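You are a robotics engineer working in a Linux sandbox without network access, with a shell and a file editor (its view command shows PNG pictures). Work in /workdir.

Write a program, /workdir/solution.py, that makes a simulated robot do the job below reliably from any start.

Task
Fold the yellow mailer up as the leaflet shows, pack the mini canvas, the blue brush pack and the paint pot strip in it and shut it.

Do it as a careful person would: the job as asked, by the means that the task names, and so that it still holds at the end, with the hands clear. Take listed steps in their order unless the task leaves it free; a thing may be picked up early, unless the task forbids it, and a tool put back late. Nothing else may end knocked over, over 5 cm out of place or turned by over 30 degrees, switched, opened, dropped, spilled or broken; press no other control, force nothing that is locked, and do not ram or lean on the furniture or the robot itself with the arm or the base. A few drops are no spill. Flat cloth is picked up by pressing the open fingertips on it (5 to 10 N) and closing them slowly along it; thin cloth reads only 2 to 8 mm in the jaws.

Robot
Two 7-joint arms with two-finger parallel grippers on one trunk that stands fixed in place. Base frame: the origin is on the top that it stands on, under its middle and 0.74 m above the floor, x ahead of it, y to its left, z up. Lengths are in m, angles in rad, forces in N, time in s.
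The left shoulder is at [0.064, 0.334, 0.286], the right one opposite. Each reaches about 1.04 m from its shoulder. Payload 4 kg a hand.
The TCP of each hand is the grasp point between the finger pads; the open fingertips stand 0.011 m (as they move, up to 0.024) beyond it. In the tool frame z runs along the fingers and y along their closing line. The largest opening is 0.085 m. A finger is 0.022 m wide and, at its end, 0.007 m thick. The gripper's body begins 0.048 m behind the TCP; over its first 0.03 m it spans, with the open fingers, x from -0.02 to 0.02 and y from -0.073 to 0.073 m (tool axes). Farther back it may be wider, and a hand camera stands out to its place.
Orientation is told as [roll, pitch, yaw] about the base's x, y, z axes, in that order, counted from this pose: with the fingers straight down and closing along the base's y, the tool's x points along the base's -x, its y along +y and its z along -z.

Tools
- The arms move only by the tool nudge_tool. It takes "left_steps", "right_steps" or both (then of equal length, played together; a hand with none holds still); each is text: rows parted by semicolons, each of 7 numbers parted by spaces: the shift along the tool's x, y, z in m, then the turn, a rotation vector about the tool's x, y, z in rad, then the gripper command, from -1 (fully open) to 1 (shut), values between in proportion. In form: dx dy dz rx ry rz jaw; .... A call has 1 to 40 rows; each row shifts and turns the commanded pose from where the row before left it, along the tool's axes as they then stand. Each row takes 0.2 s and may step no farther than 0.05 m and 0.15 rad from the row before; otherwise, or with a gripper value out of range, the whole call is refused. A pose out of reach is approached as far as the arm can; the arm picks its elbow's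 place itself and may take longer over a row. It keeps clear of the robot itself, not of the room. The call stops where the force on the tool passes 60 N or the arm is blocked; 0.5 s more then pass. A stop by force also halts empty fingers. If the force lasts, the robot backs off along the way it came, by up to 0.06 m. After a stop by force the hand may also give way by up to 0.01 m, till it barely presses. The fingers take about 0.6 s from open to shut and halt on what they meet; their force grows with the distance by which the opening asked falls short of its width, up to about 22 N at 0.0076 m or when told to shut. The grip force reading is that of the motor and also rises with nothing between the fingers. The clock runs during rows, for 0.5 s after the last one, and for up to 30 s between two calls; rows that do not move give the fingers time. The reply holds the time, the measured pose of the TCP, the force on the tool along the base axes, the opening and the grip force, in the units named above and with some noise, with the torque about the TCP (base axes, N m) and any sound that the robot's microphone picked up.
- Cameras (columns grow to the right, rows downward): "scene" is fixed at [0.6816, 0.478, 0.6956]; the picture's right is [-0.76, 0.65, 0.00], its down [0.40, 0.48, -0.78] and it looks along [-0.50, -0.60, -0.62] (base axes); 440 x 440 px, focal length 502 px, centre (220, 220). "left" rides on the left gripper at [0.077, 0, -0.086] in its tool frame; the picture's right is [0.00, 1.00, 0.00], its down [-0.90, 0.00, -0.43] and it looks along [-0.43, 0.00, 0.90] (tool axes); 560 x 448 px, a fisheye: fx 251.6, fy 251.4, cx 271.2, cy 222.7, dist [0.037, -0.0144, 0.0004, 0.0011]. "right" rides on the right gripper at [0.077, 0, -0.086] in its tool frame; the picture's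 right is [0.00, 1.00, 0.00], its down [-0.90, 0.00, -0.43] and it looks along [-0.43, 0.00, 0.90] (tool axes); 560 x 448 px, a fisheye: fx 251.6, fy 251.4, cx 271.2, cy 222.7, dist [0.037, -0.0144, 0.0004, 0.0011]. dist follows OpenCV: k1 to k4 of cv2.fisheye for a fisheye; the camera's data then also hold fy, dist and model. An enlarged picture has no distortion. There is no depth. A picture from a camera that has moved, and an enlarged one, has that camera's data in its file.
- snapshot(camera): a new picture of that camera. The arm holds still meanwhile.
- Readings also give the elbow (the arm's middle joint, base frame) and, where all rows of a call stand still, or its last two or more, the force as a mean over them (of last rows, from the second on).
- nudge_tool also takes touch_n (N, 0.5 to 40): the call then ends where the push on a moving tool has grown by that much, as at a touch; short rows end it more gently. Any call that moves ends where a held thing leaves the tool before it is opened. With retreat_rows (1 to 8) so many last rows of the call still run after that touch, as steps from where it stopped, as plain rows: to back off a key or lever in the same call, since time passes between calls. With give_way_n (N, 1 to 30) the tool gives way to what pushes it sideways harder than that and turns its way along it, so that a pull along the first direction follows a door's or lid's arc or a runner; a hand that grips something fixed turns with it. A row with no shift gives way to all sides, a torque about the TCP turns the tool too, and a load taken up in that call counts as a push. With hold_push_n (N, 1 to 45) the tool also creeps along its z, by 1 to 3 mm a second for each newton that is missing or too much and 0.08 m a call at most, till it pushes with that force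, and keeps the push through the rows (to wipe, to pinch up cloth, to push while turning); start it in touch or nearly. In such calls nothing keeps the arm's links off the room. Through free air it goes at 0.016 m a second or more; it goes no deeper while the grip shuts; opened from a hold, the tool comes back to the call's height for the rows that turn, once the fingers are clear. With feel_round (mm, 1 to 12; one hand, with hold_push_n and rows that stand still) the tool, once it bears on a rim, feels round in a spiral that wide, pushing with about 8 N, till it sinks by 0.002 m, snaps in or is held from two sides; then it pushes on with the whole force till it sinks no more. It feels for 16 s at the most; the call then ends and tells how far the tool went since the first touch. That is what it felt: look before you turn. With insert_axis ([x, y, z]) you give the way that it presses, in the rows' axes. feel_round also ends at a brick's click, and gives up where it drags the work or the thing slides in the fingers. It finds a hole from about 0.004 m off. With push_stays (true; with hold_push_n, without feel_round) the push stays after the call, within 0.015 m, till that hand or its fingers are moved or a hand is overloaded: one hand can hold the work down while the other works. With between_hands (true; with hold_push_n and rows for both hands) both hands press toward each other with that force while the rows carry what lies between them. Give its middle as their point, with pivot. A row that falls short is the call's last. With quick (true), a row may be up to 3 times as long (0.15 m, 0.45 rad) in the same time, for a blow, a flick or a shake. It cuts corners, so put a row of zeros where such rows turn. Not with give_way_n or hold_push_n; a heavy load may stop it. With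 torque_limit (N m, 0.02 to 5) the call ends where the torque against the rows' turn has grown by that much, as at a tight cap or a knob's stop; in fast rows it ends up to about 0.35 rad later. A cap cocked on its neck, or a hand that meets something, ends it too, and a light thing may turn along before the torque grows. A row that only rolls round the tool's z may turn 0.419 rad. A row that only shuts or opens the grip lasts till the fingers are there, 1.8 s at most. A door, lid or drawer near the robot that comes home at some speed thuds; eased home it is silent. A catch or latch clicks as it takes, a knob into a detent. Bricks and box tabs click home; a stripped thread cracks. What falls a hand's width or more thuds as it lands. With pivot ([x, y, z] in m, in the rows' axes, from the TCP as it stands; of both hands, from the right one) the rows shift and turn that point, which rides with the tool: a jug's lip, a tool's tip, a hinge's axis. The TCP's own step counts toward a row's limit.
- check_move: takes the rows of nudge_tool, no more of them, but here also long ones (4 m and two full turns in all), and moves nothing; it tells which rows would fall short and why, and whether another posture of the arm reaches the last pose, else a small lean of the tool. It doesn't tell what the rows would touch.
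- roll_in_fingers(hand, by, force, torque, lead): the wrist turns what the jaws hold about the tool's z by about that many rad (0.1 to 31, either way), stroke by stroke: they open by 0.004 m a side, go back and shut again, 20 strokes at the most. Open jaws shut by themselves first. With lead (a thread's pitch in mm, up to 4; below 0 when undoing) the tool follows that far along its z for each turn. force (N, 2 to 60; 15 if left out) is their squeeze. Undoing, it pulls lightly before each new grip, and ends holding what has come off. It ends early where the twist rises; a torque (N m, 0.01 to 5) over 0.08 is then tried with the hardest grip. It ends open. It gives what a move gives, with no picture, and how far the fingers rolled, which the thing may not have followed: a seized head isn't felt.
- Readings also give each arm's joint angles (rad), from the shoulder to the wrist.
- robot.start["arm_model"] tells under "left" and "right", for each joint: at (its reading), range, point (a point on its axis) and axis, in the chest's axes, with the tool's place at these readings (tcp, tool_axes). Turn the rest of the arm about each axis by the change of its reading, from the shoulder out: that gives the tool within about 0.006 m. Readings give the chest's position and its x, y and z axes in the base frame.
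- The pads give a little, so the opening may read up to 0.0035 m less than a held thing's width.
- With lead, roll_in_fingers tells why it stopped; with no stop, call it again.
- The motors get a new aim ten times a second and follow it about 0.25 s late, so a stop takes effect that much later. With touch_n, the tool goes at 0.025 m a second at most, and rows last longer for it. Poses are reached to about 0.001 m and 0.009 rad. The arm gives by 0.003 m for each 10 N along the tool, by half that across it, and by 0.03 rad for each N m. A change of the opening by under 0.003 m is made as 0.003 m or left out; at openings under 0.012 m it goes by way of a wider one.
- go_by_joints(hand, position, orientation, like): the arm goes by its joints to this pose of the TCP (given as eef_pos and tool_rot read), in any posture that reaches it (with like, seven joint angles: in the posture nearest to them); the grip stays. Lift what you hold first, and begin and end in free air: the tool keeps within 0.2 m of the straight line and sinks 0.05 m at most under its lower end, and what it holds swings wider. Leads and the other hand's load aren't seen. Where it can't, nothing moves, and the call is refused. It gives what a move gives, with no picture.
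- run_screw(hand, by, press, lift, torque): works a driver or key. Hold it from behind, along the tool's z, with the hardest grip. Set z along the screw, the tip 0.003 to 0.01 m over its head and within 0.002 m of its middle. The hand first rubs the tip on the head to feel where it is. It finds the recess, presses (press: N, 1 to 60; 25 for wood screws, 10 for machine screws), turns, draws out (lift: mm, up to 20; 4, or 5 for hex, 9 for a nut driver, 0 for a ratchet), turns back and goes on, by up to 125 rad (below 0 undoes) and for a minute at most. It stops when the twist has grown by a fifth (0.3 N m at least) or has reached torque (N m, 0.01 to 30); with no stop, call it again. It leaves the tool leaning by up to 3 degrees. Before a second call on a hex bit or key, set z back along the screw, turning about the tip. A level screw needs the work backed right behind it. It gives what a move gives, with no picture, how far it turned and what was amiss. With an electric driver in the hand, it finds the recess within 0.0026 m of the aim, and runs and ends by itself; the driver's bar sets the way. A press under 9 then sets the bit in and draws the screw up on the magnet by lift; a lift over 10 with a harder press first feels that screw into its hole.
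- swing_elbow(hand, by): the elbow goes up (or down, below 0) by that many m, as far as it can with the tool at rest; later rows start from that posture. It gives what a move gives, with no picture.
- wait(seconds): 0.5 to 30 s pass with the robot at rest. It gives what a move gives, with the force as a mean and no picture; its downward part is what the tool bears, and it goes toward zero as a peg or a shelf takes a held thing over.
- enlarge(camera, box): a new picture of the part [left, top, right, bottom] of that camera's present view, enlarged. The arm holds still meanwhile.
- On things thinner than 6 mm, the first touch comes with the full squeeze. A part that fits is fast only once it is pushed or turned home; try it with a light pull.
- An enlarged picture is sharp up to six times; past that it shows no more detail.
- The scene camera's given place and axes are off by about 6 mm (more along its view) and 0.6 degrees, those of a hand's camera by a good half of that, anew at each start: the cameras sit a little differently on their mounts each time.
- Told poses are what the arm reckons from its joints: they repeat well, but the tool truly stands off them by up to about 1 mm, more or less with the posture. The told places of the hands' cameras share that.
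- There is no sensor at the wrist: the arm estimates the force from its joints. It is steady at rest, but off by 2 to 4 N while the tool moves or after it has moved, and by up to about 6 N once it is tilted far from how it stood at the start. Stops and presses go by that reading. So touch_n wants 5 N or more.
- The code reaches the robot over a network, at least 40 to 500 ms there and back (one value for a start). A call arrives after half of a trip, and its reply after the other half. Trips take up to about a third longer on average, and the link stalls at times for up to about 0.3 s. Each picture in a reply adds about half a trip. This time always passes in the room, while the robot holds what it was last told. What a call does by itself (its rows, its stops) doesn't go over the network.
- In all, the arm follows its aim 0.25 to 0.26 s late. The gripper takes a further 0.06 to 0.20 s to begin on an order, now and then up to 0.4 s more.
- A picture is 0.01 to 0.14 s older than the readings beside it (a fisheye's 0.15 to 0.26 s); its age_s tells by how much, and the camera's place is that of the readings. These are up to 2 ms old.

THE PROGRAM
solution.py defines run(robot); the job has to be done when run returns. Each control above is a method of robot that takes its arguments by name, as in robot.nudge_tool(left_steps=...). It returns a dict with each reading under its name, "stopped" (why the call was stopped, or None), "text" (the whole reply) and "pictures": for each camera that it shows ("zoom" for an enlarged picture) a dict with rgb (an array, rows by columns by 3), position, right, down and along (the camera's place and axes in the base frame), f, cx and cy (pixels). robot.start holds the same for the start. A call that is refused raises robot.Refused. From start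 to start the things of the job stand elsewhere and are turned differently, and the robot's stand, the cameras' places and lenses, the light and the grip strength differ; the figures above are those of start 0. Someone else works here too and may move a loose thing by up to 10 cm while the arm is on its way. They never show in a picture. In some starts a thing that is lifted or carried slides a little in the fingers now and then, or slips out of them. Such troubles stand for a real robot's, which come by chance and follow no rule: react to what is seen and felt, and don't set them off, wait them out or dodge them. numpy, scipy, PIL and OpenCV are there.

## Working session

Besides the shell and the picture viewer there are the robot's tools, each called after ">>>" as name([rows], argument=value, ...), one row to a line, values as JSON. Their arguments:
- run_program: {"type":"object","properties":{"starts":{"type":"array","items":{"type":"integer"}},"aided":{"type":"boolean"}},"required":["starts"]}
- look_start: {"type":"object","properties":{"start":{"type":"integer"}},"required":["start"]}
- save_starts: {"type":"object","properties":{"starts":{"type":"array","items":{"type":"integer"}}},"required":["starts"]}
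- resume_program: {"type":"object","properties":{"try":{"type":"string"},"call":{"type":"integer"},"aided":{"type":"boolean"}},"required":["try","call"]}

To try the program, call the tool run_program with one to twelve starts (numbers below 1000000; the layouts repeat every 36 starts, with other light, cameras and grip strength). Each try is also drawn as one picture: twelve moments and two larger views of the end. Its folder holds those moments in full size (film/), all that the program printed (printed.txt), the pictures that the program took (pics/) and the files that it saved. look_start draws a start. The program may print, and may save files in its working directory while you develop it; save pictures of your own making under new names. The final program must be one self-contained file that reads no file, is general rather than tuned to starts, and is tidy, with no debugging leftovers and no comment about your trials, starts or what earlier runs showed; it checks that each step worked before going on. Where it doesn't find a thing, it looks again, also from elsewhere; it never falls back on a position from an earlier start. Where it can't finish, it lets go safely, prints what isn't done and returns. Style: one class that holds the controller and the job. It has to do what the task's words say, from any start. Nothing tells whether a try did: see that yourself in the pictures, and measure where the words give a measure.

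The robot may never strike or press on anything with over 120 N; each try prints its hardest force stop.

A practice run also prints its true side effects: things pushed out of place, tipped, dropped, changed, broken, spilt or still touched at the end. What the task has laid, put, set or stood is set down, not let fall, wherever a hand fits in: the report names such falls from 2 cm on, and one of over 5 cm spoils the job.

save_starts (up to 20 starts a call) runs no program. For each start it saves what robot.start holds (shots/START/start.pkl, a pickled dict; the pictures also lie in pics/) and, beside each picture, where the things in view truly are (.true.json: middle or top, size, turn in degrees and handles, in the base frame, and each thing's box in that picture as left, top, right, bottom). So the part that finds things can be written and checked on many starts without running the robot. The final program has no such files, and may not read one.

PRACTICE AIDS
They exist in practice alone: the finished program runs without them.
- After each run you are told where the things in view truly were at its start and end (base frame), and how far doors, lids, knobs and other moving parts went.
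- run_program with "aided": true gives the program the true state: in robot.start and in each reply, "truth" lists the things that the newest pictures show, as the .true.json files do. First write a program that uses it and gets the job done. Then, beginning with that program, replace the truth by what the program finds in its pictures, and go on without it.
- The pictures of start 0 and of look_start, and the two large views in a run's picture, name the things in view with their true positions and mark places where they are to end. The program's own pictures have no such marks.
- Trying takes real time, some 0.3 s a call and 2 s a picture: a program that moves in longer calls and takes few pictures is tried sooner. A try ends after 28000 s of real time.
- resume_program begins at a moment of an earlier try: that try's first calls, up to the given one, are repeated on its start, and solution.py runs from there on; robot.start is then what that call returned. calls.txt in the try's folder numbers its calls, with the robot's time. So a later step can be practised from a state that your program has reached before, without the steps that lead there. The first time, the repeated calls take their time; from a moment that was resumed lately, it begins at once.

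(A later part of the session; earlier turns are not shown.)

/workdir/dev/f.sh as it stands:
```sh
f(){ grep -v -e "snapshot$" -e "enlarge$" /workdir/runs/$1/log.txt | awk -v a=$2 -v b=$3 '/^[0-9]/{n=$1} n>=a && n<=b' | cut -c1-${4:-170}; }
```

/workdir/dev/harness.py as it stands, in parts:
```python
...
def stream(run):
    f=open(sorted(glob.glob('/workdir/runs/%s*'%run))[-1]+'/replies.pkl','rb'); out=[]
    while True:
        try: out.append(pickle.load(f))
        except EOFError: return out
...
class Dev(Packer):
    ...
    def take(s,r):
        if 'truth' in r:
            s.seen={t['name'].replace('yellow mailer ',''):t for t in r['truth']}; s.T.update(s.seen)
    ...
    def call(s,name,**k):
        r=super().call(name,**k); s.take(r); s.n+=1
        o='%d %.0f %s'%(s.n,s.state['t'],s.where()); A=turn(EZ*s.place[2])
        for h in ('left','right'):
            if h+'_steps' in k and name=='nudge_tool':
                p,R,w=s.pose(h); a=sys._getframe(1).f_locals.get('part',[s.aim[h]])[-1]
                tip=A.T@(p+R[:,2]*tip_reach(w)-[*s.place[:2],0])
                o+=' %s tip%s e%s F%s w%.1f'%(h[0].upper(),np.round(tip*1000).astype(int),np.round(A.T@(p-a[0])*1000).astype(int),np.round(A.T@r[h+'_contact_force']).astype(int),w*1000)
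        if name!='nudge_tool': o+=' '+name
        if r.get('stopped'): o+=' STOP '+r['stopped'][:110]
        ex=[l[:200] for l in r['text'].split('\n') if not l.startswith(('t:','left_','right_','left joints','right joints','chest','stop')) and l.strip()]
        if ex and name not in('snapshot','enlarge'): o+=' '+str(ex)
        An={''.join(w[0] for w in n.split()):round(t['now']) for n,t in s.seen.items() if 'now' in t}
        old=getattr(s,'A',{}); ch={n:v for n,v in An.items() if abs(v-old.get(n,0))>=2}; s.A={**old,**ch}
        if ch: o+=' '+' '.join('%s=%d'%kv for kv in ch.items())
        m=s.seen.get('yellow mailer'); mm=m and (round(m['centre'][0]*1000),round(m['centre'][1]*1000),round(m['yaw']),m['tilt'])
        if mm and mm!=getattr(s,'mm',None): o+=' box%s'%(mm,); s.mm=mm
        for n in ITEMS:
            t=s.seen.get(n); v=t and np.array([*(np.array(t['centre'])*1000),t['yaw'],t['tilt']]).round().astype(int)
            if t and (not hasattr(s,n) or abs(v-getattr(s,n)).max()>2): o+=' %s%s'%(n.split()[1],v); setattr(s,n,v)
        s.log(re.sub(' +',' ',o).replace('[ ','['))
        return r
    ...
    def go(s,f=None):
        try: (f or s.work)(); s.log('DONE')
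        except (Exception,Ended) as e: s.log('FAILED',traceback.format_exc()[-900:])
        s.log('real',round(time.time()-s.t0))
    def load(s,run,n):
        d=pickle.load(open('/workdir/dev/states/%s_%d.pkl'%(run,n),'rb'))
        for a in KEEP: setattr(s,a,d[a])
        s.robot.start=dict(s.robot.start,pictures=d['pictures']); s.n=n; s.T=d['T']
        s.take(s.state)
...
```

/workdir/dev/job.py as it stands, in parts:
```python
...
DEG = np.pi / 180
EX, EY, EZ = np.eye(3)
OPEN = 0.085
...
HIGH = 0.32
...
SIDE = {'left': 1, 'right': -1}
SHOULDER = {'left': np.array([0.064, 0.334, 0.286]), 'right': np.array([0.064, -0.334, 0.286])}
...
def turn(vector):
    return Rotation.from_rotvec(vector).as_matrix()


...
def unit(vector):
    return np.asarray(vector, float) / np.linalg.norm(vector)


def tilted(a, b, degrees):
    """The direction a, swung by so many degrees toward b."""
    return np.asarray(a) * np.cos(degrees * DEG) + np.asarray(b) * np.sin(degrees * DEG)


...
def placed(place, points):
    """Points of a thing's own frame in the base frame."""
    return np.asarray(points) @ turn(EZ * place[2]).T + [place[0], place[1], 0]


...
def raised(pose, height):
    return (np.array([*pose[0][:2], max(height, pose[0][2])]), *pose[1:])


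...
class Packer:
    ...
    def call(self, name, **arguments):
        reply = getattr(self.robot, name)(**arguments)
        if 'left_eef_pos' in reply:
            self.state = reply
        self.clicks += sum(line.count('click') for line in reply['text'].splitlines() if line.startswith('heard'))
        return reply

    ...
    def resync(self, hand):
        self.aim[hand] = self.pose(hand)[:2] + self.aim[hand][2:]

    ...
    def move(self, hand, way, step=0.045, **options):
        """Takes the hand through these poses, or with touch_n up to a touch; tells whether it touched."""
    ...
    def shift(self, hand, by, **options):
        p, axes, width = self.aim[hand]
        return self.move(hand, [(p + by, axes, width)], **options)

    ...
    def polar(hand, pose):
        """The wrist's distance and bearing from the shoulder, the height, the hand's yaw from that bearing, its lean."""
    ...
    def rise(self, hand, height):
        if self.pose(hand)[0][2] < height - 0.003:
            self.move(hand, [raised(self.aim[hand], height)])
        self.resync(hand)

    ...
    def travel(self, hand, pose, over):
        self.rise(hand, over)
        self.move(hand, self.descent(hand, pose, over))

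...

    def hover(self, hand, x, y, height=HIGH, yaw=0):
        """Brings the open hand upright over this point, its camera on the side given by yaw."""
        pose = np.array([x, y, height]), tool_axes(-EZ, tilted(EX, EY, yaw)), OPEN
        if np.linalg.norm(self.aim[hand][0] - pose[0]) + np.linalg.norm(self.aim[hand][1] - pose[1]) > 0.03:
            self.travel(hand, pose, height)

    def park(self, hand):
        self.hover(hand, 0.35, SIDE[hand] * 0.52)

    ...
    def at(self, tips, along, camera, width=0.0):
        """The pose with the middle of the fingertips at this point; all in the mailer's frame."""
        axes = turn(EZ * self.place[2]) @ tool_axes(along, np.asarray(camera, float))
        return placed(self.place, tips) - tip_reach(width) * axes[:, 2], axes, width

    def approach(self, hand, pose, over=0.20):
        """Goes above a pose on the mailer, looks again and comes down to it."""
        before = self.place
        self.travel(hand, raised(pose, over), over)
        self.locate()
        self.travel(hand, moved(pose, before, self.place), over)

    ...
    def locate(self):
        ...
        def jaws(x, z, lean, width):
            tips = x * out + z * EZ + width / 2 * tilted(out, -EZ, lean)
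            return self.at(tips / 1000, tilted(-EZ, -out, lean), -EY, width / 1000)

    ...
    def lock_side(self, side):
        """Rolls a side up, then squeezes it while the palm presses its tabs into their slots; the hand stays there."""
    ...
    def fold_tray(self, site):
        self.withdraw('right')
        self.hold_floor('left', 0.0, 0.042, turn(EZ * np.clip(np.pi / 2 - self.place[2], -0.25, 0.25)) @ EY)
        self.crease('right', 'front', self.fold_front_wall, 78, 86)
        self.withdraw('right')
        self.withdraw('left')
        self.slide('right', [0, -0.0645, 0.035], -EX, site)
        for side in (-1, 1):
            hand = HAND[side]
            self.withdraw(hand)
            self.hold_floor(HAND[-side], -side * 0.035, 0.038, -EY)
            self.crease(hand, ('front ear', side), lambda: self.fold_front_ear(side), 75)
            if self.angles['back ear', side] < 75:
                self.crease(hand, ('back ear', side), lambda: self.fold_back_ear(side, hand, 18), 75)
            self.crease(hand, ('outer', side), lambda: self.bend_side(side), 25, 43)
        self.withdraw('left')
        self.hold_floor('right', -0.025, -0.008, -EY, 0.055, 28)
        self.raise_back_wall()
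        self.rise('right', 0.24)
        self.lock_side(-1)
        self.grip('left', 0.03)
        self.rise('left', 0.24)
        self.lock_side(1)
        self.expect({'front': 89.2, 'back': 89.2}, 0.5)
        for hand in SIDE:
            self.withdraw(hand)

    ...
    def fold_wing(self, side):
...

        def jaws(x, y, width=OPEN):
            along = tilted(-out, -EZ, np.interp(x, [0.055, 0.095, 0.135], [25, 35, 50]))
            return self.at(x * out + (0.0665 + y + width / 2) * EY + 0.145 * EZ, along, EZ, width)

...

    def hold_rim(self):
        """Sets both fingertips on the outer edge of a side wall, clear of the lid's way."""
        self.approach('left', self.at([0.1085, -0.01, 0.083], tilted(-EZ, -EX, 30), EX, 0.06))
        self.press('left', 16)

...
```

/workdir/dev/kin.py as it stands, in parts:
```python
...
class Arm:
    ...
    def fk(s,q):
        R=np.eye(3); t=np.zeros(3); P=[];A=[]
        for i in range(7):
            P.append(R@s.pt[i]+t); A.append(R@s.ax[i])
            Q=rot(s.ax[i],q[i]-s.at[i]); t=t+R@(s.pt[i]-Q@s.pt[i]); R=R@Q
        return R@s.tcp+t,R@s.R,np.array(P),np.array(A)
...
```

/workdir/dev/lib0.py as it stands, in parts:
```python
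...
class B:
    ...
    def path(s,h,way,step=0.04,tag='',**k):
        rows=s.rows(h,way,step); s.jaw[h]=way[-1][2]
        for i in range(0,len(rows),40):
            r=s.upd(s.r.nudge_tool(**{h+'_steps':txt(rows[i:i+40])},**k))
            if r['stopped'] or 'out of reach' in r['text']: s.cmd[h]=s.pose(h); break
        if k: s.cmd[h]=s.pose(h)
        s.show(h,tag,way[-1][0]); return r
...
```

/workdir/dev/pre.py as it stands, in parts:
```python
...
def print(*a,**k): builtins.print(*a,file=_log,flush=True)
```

View /tmp/m.png

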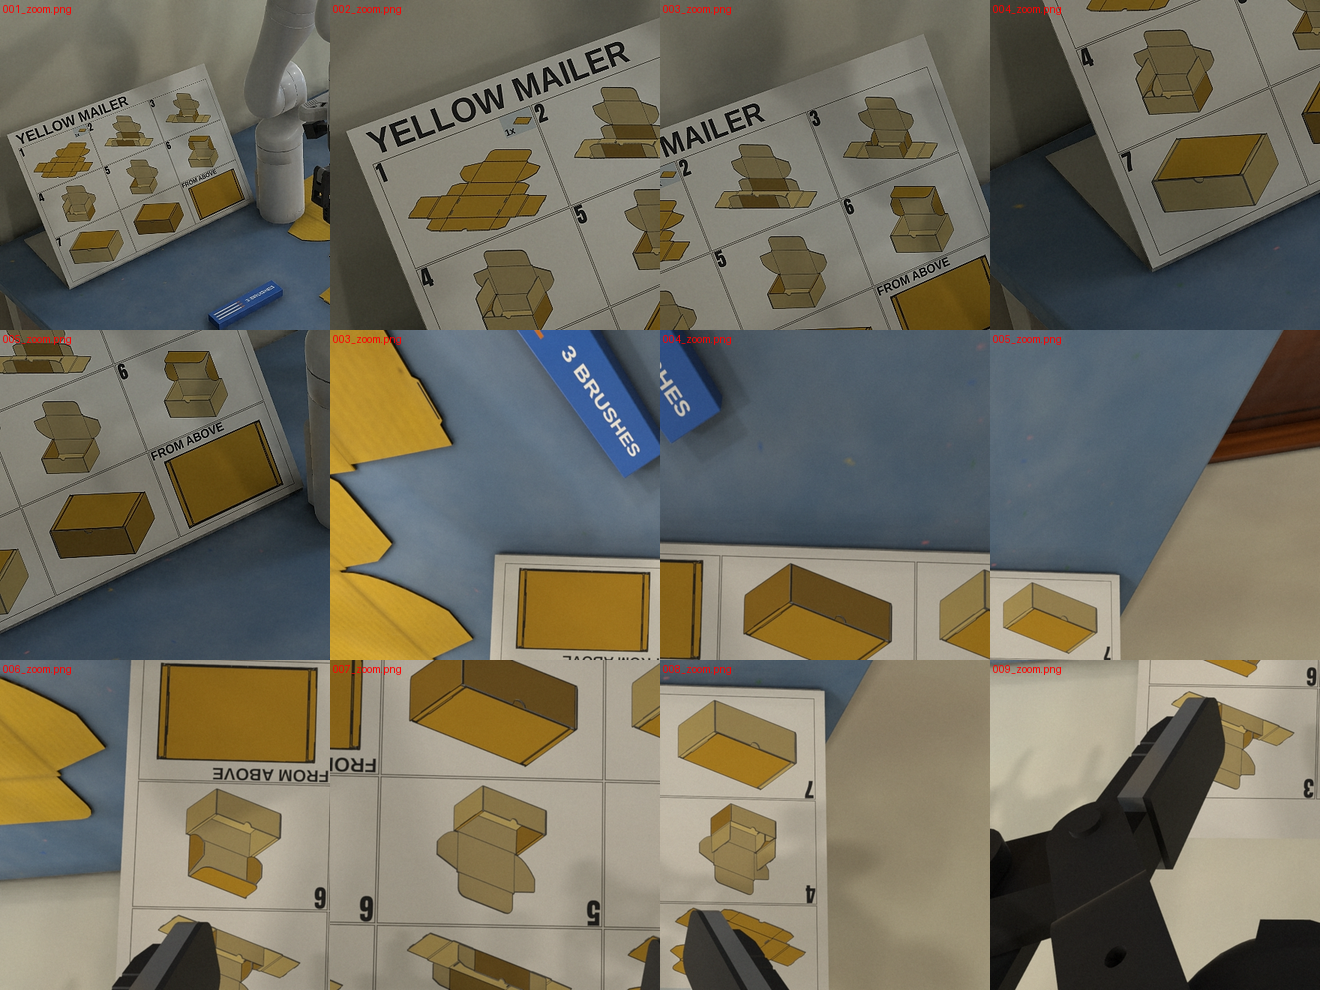

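```bash
cd /workdir; cat > /tmp/k.py <<'E'
import sys; sys.path.insert(0,'/workdir/dev')
from harness import *
from kin import *
rec=stream(sys.argv[1]); st=rec[0][1]
arms={h:Arm(st['arm_model'][h],np.array([0,0,0.2857])) for h in SIDE}
for n in map(int,sys.argv[2:]):
    r=rec[n][1]; print(n,rec[n][0])
    for h in SIDE:
        q=r[h+'_joint angles']; p,R,P,A=arms[h].fk(q)
        print(' ',h,np.round(q,2),'elbow',np.round(P[3],2),'wrist',np.round(P[5],2),'tcp',np.round(p,2))
print(arms['left'].lim.T, arms['right'].lim.T)
E
python /tmp/k.py 041_start14 454 459 476 477; ls runs/041_start14/film
```

```text
454 nudge_tool
  left [ 1.13  0.68 -0.3   1.06  0.21  1.43 -2.99] elbow [0.18 0.09 0.61] wrist [ 0.23 -0.21  0.57] tcp [ 0.23 -0.21  0.26]
  right [-2.44  0.35 -1.55  2.09 -0.12  1.58  2.41] elbow [-0.05 -0.41  0.68] wrist [ 0.17 -0.58  0.54] tcp [ 0.16 -0.38  0.3 ]
459 nudge_tool
  left [ 1.13  0.68 -0.3   1.05  0.21  1.43 -2.99] elbow [0.18 0.09 0.61] wrist [ 0.23 -0.21  0.57] tcp [ 0.23 -0.21  0.26]
  right [-1.66  1.05 -1.    2.29  0.02  0.96  2.17] elbow [ 0.02 -0.69  0.5 ] wrist [ 0.23 -0.59  0.29] tcp [ 0.23 -0.31  0.15]
476 nudge_tool
  left [ 0.22  0.33 -0.67  1.49  0.21  1.39 -0.9 ] elbow [0.19 0.31 0.68] wrist [0.38 0.06 0.63] tcp [0.38 0.06 0.32]
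  right [-1.66 -0.96 -0.67  2.23 -0.56  1.71 -0.42] elbow [0.08 0.02 0.53] wrist [ 0.22 -0.26  0.57] tcp [ 0.23 -0.27  0.26]
477 nudge_tool
  left [-0.07  0.09 -1.21  1.99 -0.23  0.64  0.24] elbow [0.09 0.34 0.71] wrist [0.19 0.08 0.57] tcp [ 0.2  -0.08  0.3 ]
  right [-1.66 -0.96 -0.67  2.23 -0.56  1.71 -0.42] elbow [0.08 0.02 0.53] wrist [ 0.22 -0.26  0.57] tcp [ 0.23 -0.27  0.26]
[[-3.0543 -2.1991 -3.0543  0.0349 -3.0543 -2.042  -3.0543]
 [ 3.0543  2.1991  3.0543  2.5307  3.0543  2.042   3.0543]] [[-3.0543 -2.1991 -3.0543  0.0349 -3.0543 -2.042  -3.0543]
 [ 3.0543  2.1991  3.0543  2.5307  3.0543  2.042   3.0543]]
00_0s.png
01_37s.png
02_98s.png
03_126s.png
04_187s.png
05_238s.png
06_337s.png
07_420s.png
08_583s.png
09_722s.png
10_942s.png
11_1009s.png
```

View /workdir/runs/041_start14/film.png

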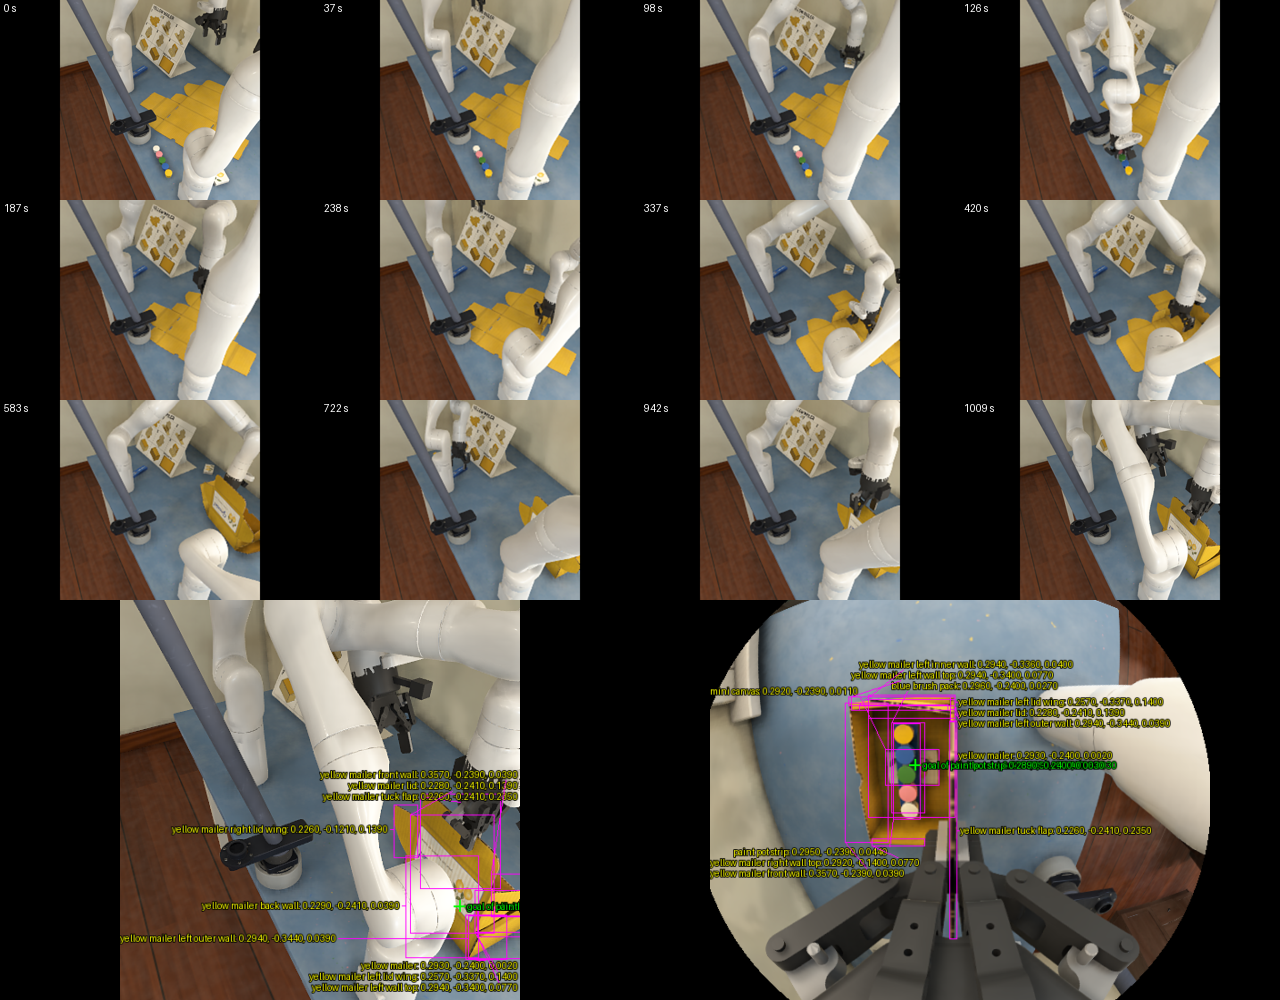

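```bash
cd /workdir; cat > dev/post.py <<'E'
import sys; sys.path.insert(0,'/workdir/dev')
from harness import *
from kin import *
from PIL import Image, ImageDraw
runs=sys.argv[1:]; W=1300; Hh=130
im=Image.new('RGB',(W,Hh*2*len(runs)),'white'); d=ImageDraw.Draw(im)
for k,run in enumerate(runs):
    rec=stream(run); st=rec[0][1]
    for i,h in enumerate(SIDE):
        arm=Arm(st['arm_model'][h],np.array([0,0,0.2857])); out=[]
        for n,x in enumerate(rec):
            r=x[1]
            if h+'_joint angles' not in r: continue
            q=np.array(r[h+'_joint angles']); p,R,P,A=arm.fk(q); w=P[5]-SHOULDER[h]; u=unit(w); e=P[3]-SHOULDER[h]; e=e-u*(e@u); up=unit(EZ-u*u[2])
            sw=np.arctan2(np.cross(up,e)@u,up@e); out.append((n,sw,q[0],q[2],q[6]))
        out=np.array(out); y0=(2*k+i)*Hh+Hh/2
        for v in (-3.05,-1.57,0,1.57,3.05): d.line([(0,y0-v*20),(W,y0-v*20)],fill=(220,220,220))
        for n in range(0,len(rec),50): d.text((n*2.5,y0+50),str(n),fill='gray')
        for c,col in ((1,'red'),(2,'blue'),(3,'green'),(4,'orange')): d.line([(a[0]*2.5,y0-a[c]*20) for a in out],fill=col)
        d.text((W-150,y0-60),run+' '+h,fill='black')
im.save('/tmp/m.png')
E
python dev/post.py 041_start14 041_start12 041_start7 041_start1; cat runs/041_start1/log.txt | cut -c1-250 | tail -28 | head -16; python /tmp/k.py 041_start1 0 4 6 8 10 12 14 16 2>&1 | grep -v left
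```

```text
11 27 views<survey snapshot
12 32 hover<park L tip[100 520 310] e[0 0 1] F[0 -2 0] w85.0
13 32 views<survey snapshot
14 36 hover<views R tip[110 -170 309] e[0 0 0] F[0 0 0] w85.0
15 36 views<survey snapshot
16 40 hover<views R tip[83 -22 310] e[33 -62 1] F[-1 0 1] w85.0 ['right hand out of reach, approached as far as the arm can: row 13 (row 13: joint 1 at its end (1 is at the shoulder); short by 0.005 m and 0.035 rad)']
FAILED harness.py", line 112, in go
    try: (f or s.work)(); s.log('DONE')
         ~~~~~~~~~~~~~^^
  File "/workdir/dev/job.py", line 1046, in work
    self.survey()
    ~~~~~~~~~~~^^
  File "/workdir/dev/job.py", line 555, in survey
    pictures = self.views([(0.35, 0.52, 0), (0.36, 0.17, 0), (0.30, -0.04, -90), (0.27, -0.04, -160)])
  File "/workdir/dev/job.py", line 514, in views
    self.hover(hand, x, side * y, yaw=side * yaw)
0 start
  right [-0.26  0.28 -0.84  1.57  0.21  1.38  2.55] elbow [ 0.17 -0.37  0.69] wrist [ 0.42 -0.19  0.63] tcp [ 0.42 -0.19  0.32]
4 snapshot
Traceback (most recent call last):
  File "/tmp/k.py", line 9, in <module>
    q=r[h+'_joint angles']; p,R,P,A=arms[h].fk(q)
      ~^^^^^^^^^^^^^^^^^^^
```

View /tmp/m.png

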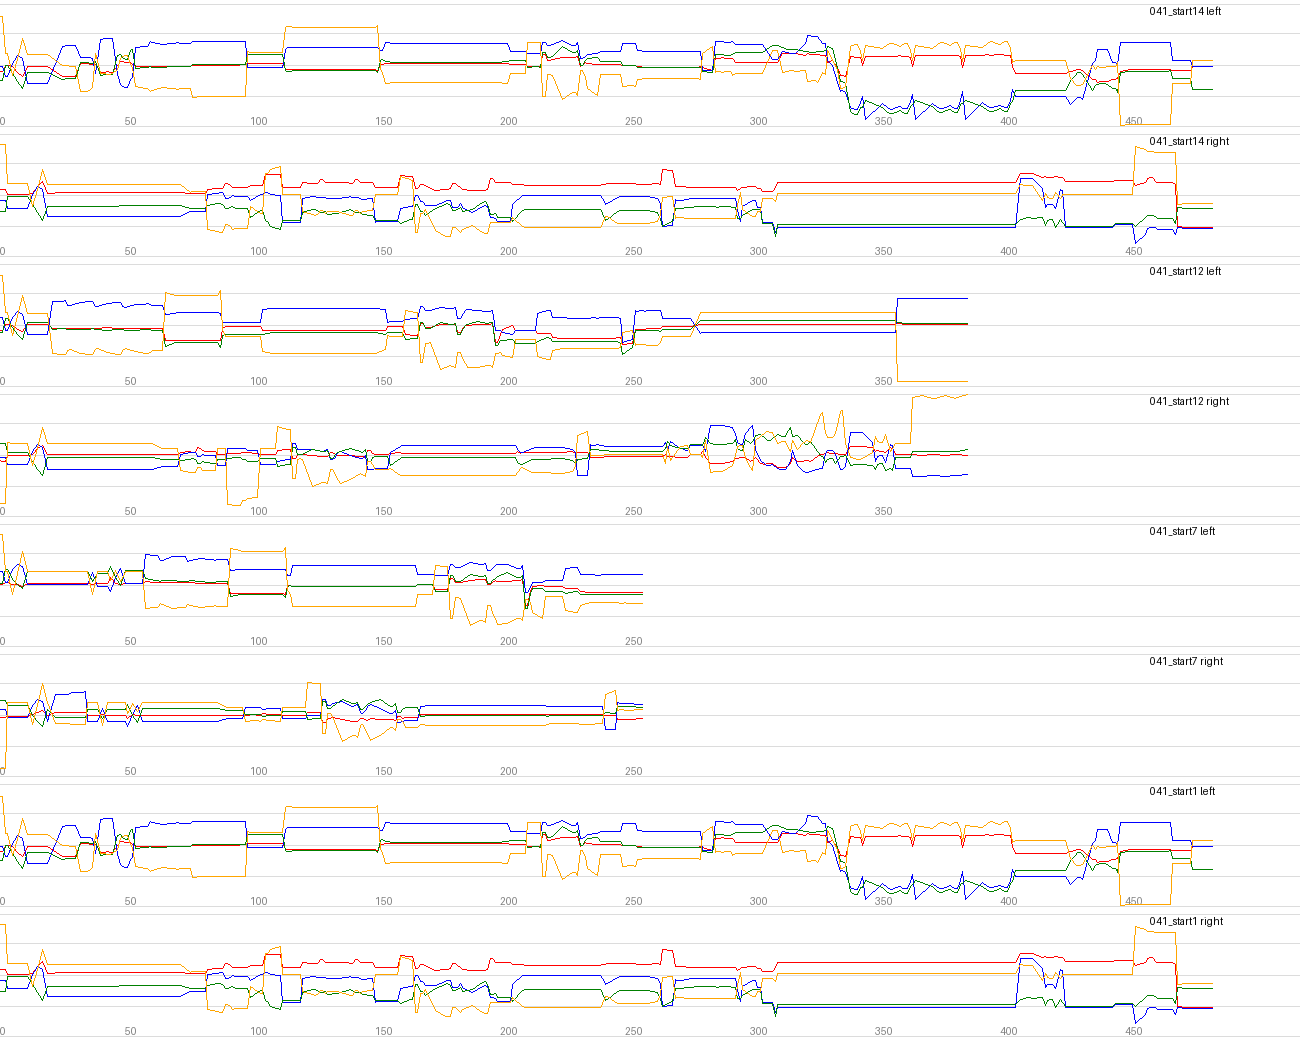

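```bash
cd /workdir; python - <<'E'
s=open('dev/job.py').read()
s=s.replace('''    def hover(self, hand, x, y, height=HIGH, yaw=0):''','''    def raise_elbow(self, hand):
        """Brings the elbow back over the line from the shoulder to the wrist where it has drifted off."""
        bearing = self.polar(hand, self.aim[hand])[1]
        if abs((self.state[hand + '_elbow'] - SHOULDER[hand]) @ tilted(EY, -EX, bearing / DEG)) > 0.06:
            self.call('swing_elbow', hand=hand, by=0.3)

    def unwind(self, hand):
        """Gives the arm its plain posture again; for an upright hand in free air."""
        self.raise_elbow(hand)
        if abs(self.state[hand + '_joint angles'][2]) > 0.4:
            _, bearing, _, yaw, *_ = self.polar(hand, self.aim[hand])
            self.call('go_by_joints', hand=hand, position=self.state[hand + '_eef_pos'], orientation=self.state[hand + '_tool_rot'],
                      like=[-SIDE[hand] * bearing, 0.2, 0, 1.55, 0, 1.4, -SIDE[hand] * yaw])
            self.resync(hand)

    def hover(self, hand, x, y, height=HIGH, yaw=0):''')
s=s.replace('''            self.travel(hand, pose, height)

    def park''','''            self.travel(hand, pose, height)
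            self.unwind(hand)

    def park''')
s=s.replace('''        self.travel(hand, raised(pose, over), over)
        self.locate()''','''        self.travel(hand, raised(pose, over), over)
        self.raise_elbow(hand)
        self.locate()''')
a=s.index('        def jaws(x, y, width=OPEN):'); b=s.index('    def hold_rim(self):')
s=s[:a]+'''        def jaws(x, y, width):
            along = tilted(-out, -EZ, np.interp(x, [0.055, 0.095, 0.135], [25, 35, 50]))
            return self.at(x * out + (0.0665 + y + width / 2) * EY + 0.145 * EZ, along, EZ, width)

        self.approach(hand, jaws(0.135, 0.022, 0.02), 0.215)
        angles = np.arange(0, 136, 15)
        behind = np.interp(angles, [0, 90, 135], [0.008, 0.003, -0.008]) - 0.043 * np.sin(angles * DEG)
        widths = np.interp(angles, [0, 60], [0.02, 0.07])
        self.move(hand, [jaws(*values) for values in zip(0.094 + 0.043 * np.cos(angles * DEG), behind, widths)], step=0.012)
        self.move(hand, [jaws(0.055, 0.0015 - w + gap, w)
                         for w, gap in ((0.06, 0.023), (0.045, 0.014), (0.028, 0.005), (0.018, 0), (0.011, 0))])
        self.call('wait', seconds=3)
        self.move(hand, [jaws(0.055, -0.025, 0.04), jaws(0.055, -0.05, 0.07), jaws(0.055, -0.074, OPEN), jaws(0.135, -0.074, OPEN)],
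                  step=0.02)

'''+s[b:]
s=s.replace('''        self.rise('right', 0.24)
        self.lock_side(-1)''','''        self.rise('right', 0.24)
        self.shift('left', turn(EZ * self.place[2]) @ [0, 0.015, -0.002], step=0.004)
        self.place = np.r_[placed(self.place, [0, 0.01, 0])[:2], self.place[2]]
        self.lock_side(-1)''')
open('dev/job.py','w').write(s)
s=open('dev/harness.py').read()
s=s.replace("""f=open(sorted(glob.glob('/workdir/runs/%s*'%run))[-1]+'/replies.pkl','rb')""","""f=open(sorted(glob.glob('/workdir/runs/%s*'%run))[0]+'/replies.pkl','rb')""")
s=s.replace("""        if name!='nudge_tool': o+=' '+name
""","""        if name!='nudge_tool': o+=' '+name
        if name in ('swing_elbow','go_by_joints'): o+=' %s %s -> %s'%(k['hand'],np.round(q0[k['hand']],1),np.round(r[k['hand']+'_joint angles'],1))
""")
s=s.replace("""        r=super().call(name,**k); s.take(r); s.n+=1""","""        q0={h:s.state[h+'_joint angles'] for h in SIDE}
        r=super().call(name,**k); s.take(r); s.n+=1""")
open('dev/harness.py','w').write(s)
E
cat > solution.py <<'E'
import sys; sys.path.insert(0,'/workdir/dev')
from harness import *
def run(robot):
    s=Dev(robot); s.load('041_start12',357)
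    s.go(s.shut)
E
```

```text
(no output)
```

>>> resume_program(try="041_start12", call=357, aided=true)

```text
start 12: the program ran to its end; ended at 807 s after 79 calls; force stops 0; side effects: none; picture: runs/043_start12/film.png
truly, at the start (base frame, m): yellow mailer middle [0.16, -0.142, 0.002], turned 64.0 degrees; mini canvas middle [0.262, 0.252, 0.008], turned 4.0 degrees; yellow mailer inside top [0.157, -0.14, 0.003], turned 64.0 degrees; blue brush pack middle [0.138, -0.543, 0.008], turned -34.0 degrees; paint pot strip middle [0.171, 0.253, 0.009], turned -93.0 degrees; yellow mailer right front ear middle [0.307, -0.07, 0.002], turned to -0.0 degrees (shut 90.0, open 0.0); yellow mailer right inner wall middle [0.258, 0.058, 0.002], turned to 0.0 degrees (shut 90.0, open 0.0); yellow mailer right wall top middle [0.24, 0.022, 0.002], turned to 0.0 degrees (shut 90.0, open 0.0)
truly, at the end (base frame, m): yellow mailer right wall top middle [0.287, -0.141, 0.077], turned to 90.7 degrees (shut 90.0, open 0.0); yellow mailer left wall top middle [0.286, -0.341, 0.077], turned to 79.8 degrees (shut 90.0, open 0.0); yellow mailer right outer wall middle [0.287, -0.137, 0.039], turned to 89.7 degrees (shut 90.0, open 0.0); yellow mailer left outer wall middle [0.286, -0.344, 0.039], turned to 89.7 degrees (shut 90.0, open 0.0); yellow mailer right inner wall middle [0.287, -0.145, 0.039], turned to 88.7 degrees (shut 90.0, open 0.0); yellow mailer left inner wall middle [0.286, -0.337, 0.041], turned to 99.5 degrees (shut 90.0, open 0.0); yellow mailer left lid wing middle [0.285, -0.328, 0.046], turned to 99.4 degrees (shut 90.0, open 0.0); yellow mailer lid middle [0.286, -0.241, 0.074], turned to 91.1 degrees (shut 90.0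, open 0.0); yellow mailer front wall middle [0.351, -0.241, 0.039], turned to 89.3 degrees (shut 90.0, open 0.0); yellow mailer tuck flap middle [0.348, -0.241, 0.038], turned to 88.6 degrees (shut 90.0, open 0.0); yellow mailer back wall middle [0.223, -0.241, 0.039], turned to 91.0 degrees (shut 90.0, open 0.0)
truly, parts that move: yellow mailer right front ear turns from 90 (shut) to 0 (open) degrees: -0 at the start, -0 to 90.1 on the way, 89.7 at the end; yellow mailer right inner wall turns from 90 (shut) to 0 (open) degrees: 0 at the start, 0 to 109.6 on the way, 88.7 at the end; yellow mailer right wall top turns from 90 (shut) to 0 (open) degrees: 0 at the start, 0 to 99.1 on the way, 90.7 at the end; yellow mailer right back ear turns from 90 (shut) to 0 (open) degrees: 90 at the start, 84.5 to 90.2 on the way, 90 at the end; yellow mailer right outer wall turns from 90 (shut) to 0 (open) degrees: 39.6 at the start, 39.4 to 90.3 on the way, 89.7 at the end; yellow mailer front wall turns from 90 (shut) to 0 (open) degrees: 85.1 at the start, 84.9 to 89.5 on the way, 89.3 at the end; yellow mailer back wall turns from 90 (shut) to 0 (open) degrees: 86.2 at the start, 80.6 to 91 on the way, 91 at the end; yellow mailer left front ear turns from 90 (shut) to 0 (open) degrees: 90 at the start, 89.5 to 92.8 on the way, 89.6 at the end
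```

```bash
cd /workdir; . dev/f.sh; f 043_start12 0 600 210
```

```text
358 652 hover<withdraw R tip[-299 -91 311] e[0 1 2] F[1 -1 3] w85.0 lwt=80 lfe=90 low=90 liw=99 lbe=90 l=-2 fw=89 bw=89 box(289, -240, 90, 0) brush[291 -238 27 90 0]
359 658 approach<hold_tuck L tip[24 68 301] e[-1 0 0] F[0 -1 -1] w60.0 rwt=91 rbe=90 riw=88 row=90 rfe=90
360 658 approach<hold_tuck snapshot canvas[290 -239 11 -1 0] pot[290 -238 44 -90 0]
FIT approach<hold_tuck<shut 492 [1.  0.4 0.1] lwt 92/80 liw 88/99
363 662 approach<hold_tuck L tip[25 69 236] e[0 1 0] F[-1 0 -1] w60.0
364 663 hold_tuck<shut L tip[25 68 237] e[0 0 1] F[1 -2 0] w2.8
365 667 approach<fold_wing R tip[-134 98 197] e[1 0 1] F[1 -1 2] w20.4
FIT approach<fold_wing<shut 345 [ 1.3  0.6 -0.1] lwt 92/80 liw 88/99
369 670 approach<fold_wing R tip[-135 99 145] e[0 0 0] F[2 1 3] w20.4 box(288, -240, 90, 0)
370 673 fold_wing<shut R tip[-64 64 145] e[0 1 0] F[1 1 4] w70.8 llw=134 tf=3 box(295, -238, 90, 1) canvas[296 -237 12 0 1] brush[297 -236 28 90 1] pot[296 -236 45 -90 1]
371 676 fold_wing<shut R tip[-55 63 145] e[0 1 0] F[2 2 3] w9.2 llw=172 tf=1 box(288, -240, 90, 0) canvas[289 -238 11 0 0] brush[290 -238 27 90 0] pot[289 -237 44 -90 0]
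372 680 fold_wing<shut wait
373 682 fold_wing<shut R tip[-135 35 145] e[0 -1 0] F[2 1 2] w85.0 llw=100 box(287, -239, 90, 0)
374 683 rise<shut R tip[-135 35 191] e[0 0 0] F[1 1 2] w85.0 box(287, -240, 90, 0)
FIT measure<measure<shut 316 [2.2 0.7 0.1] lwt 92/80 liw 88/99
MEASURE ('wing', -1) 99 true 99.6 [3, 3968, 3054, 1980, 918, 793, 773, 649, 550, 332, 114, 0, 47, 125]
378 686 grip<shut L tip[24 66 241] e[0 1 0] F[0 -2 0] w60.4
379 687 rise<hover L tip[24 66 302] e[1 0 1] F[2 -1 -1] w60.4
380 691 hover<withdraw L tip[299 -95 309] e[-1 0 1] F[-1 0 0] w85.0
381 692 rise<approach R tip[-137 33 311] e[-1 0 0] F[1 0 1] w85.0
382 701 approach<hold_tuck R tip[-26 69 302] e[-1 1 1] F[1 -1 1] w60.0
383 704 raise_elbow<approach swing_elbow right [-1.5 -0.8 -0.6 2.1 -0.5 1.8 -0.7] -> [-0.2 -0.4 -0.3 2.1 -0.1 1.4 -1.7] ['right hand out of reach, approached as far as the arm can: row 1']
FIT approach<hold_tuck<shut 497 [1.3 0.3 0.2] lwt 92/80 liw 88/99 llw 96/100
387 707 approach<hold_tuck R tip[-25 67 236] e[0 -1 0] F[1 0 2] w60.0
388 709 hold_tuck<shut R tip[-25 68 236] e[0 0 0] F[2 0 4] w2.8
389 714 approach<fold_wing L tip[136 98 195] e[1 0 -1] F[0 1 0] w19.6
390 716 raise_elbow<approach swing_elbow left [0.2 0.3 -1. 2.3 -0.7 0.1 1.2] -> [0.3 0.2 -0.9 2.3 -1.2 0.1 1.6] ['left hand out of reach, approached as far as the arm can: row 1']
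FIT approach<fold_wing<shut 379 [1.2 0.7 0. ] lwt 92/80 liw 88/99
394 720 approach<fold_wing L tip[134 98 145] e[-1 0 0] F[0 2 -1] w19.6 box(286, -240, 90, 0)
395 722 fold_wing<shut L tip[63 63 145] e[0 0 0] F[3 4 -1] w70.4 rlw=132 box(290, -240, 90, 0) brush[293 -238 27 90 0]
396 725 fold_wing<shut L tip[55 62 146] e[0 0 0] F[1 2 1] w9.6 rlw=170 box(286, -240, 90, 0) brush[289 -238 27 90 0]
397 728 fold_wing<shut wait rlw=168 box(285, -240, 90, 0)
398 730 fold_wing<shut L tip[134 35 145] e[0 0 0] F[0 3 0] w85.0 rlw=96
399 732 rise<shut L tip[135 35 192] e[0 0 0] F[-2 0 -1] w85.0
FIT measure<measure<shut 353 [-0.3 -0.8  0.2] lwt 92/80 liw 88/99
MEASURE ('wing', 1) 94 true 96.5 [0, 4455, 3652, 2785, 2262, 2204, 2037, 1477, 942, 459, 36, 201, 698, 1203]
403 739 approach<hold_rim L tip[108 -10 182] e[-1 0 -1] F[1 1 0] w60.0 box(286, -240, 90, 0)
FIT approach<hold_rim<shut 346 [-0.2 -0.5  0.1] lwt 92/80 liw 88/99
407 743 approach<hold_rim L tip[107 -10 84] e[-1 0 1] F[2 2 0] w60.0
408 745 press<hold_rim L tip[107 -11 75] e[-2 -1 -9] F[3 2 16] w61.6
409 748 crease_tuck<shut R tip[-24 144 165] e[1 1 2] F[4 -1 10] w2.8 tf=111 l=-54 bw=87 box(286, -241, 90, 0)
410 751 crease_tuck<shut wait
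411 752 crease_tuck<shut R tip[-24 112 217] e[1 0 0] F[2 -2 3] w2.8 tf=56 l=-28 bw=89
412 754 grip<crease_tuck R tip[-24 111 218] e[1 0 0] F[0 -3 2] w40.0
413 755 crease_tuck<shut R tip[-25 83 271] e[0 0 -1] F[1 -1 2] w40.0
414 756 rise<approach R tip[-25 84 279] e[0 0 0] F[1 0 2] w40.0
415 757 approach<tuck_in R tip[-10 151 280] e[0 1 0] F[3 -1 2] w54.8
416 758 raise_elbow<approach swing_elbow right [-0.2 -0.3 -0.4 2.1 -0.2 1.6 -1.8] -> [-0.2 -0.3 -0.4 2.1 -0.2 1.6 -1.8] ['right hand out of reach, approached as far as the arm can: row 1']
FIT approach<tuck_in<shut 310 [-0.4 -0.9  0. ] lwt 92/80 liw 88/99
420 761 approach<tuck_in R tip[-10 150 242] e[0 0 0] F[1 0 2] w54.8
421 770 tuck_in<shut R tip[-10 -20 128] e[0 -1 2] F[2 -1 7] w56.0 tf=109 l=43
422 772 tuck_in<shut R tip[-10 -27 104] e[0 -2 2] F[0 -3 6] w56.0 l=60
423 774 tuck_in<shut R tip[-9 -52 106] e[1 0 1] F[2 0 1] w84.8 tf=103 l=71
424 776 tuck_in<shut R tip[-10 -67 81] e[0 0 1] F[1 0 3] w84.8 tf=93 l=87
425 778 press<tuck_in R tip[-10 -67 76] e[0 0 -3] F[1 0 4] w84.8 tf=90 l=90
426 789 tuck_in<shut wait
427 790 rise<shut R tip[-10 -67 188] e[0 0 0] F[2 0 1] w84.8 bw=91
FIT measure<measure<shut 280 [-1.1 -1.1  0. ] lwt 92/80 liw 88/100
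MEASURE lid 89 true 91.1 [0, 27946, 21961, 16058, 7798, 5232, 4533, 3105, 1592, 450, 0, 9, 14, 349]
431 792 rise<hover L tip[110 -9 97] e[0 0 -207] F[0 2 -2] w60.0 STOP stopped in row 1 (left hand): the held thing left the tool; the commanded pose is now the measured one
432 794 rise<hover L tip[111 -9 304] e[1 0 0] F[0 2 0] w60.0
433 798 hover<withdraw L tip[299 -93 309] e[-1 0 0] F[1 -1 0] w85.0
434 800 unwind<hover go_by_joints left [1. 0.3 0.4 1.5 -0.1 1.4 -0.6] -> [0.7 0.3 0. 1.5 0. 1.4 -0.7]
435 802 rise<hover R tip[-9 -67 309] e[0 0 0] F[0 0 0] w84.8
436 806 hover<withdraw R tip[-300 -94 308] e[0 -1 0] F[0 -1 1] w84.8
DONE
real 416
```

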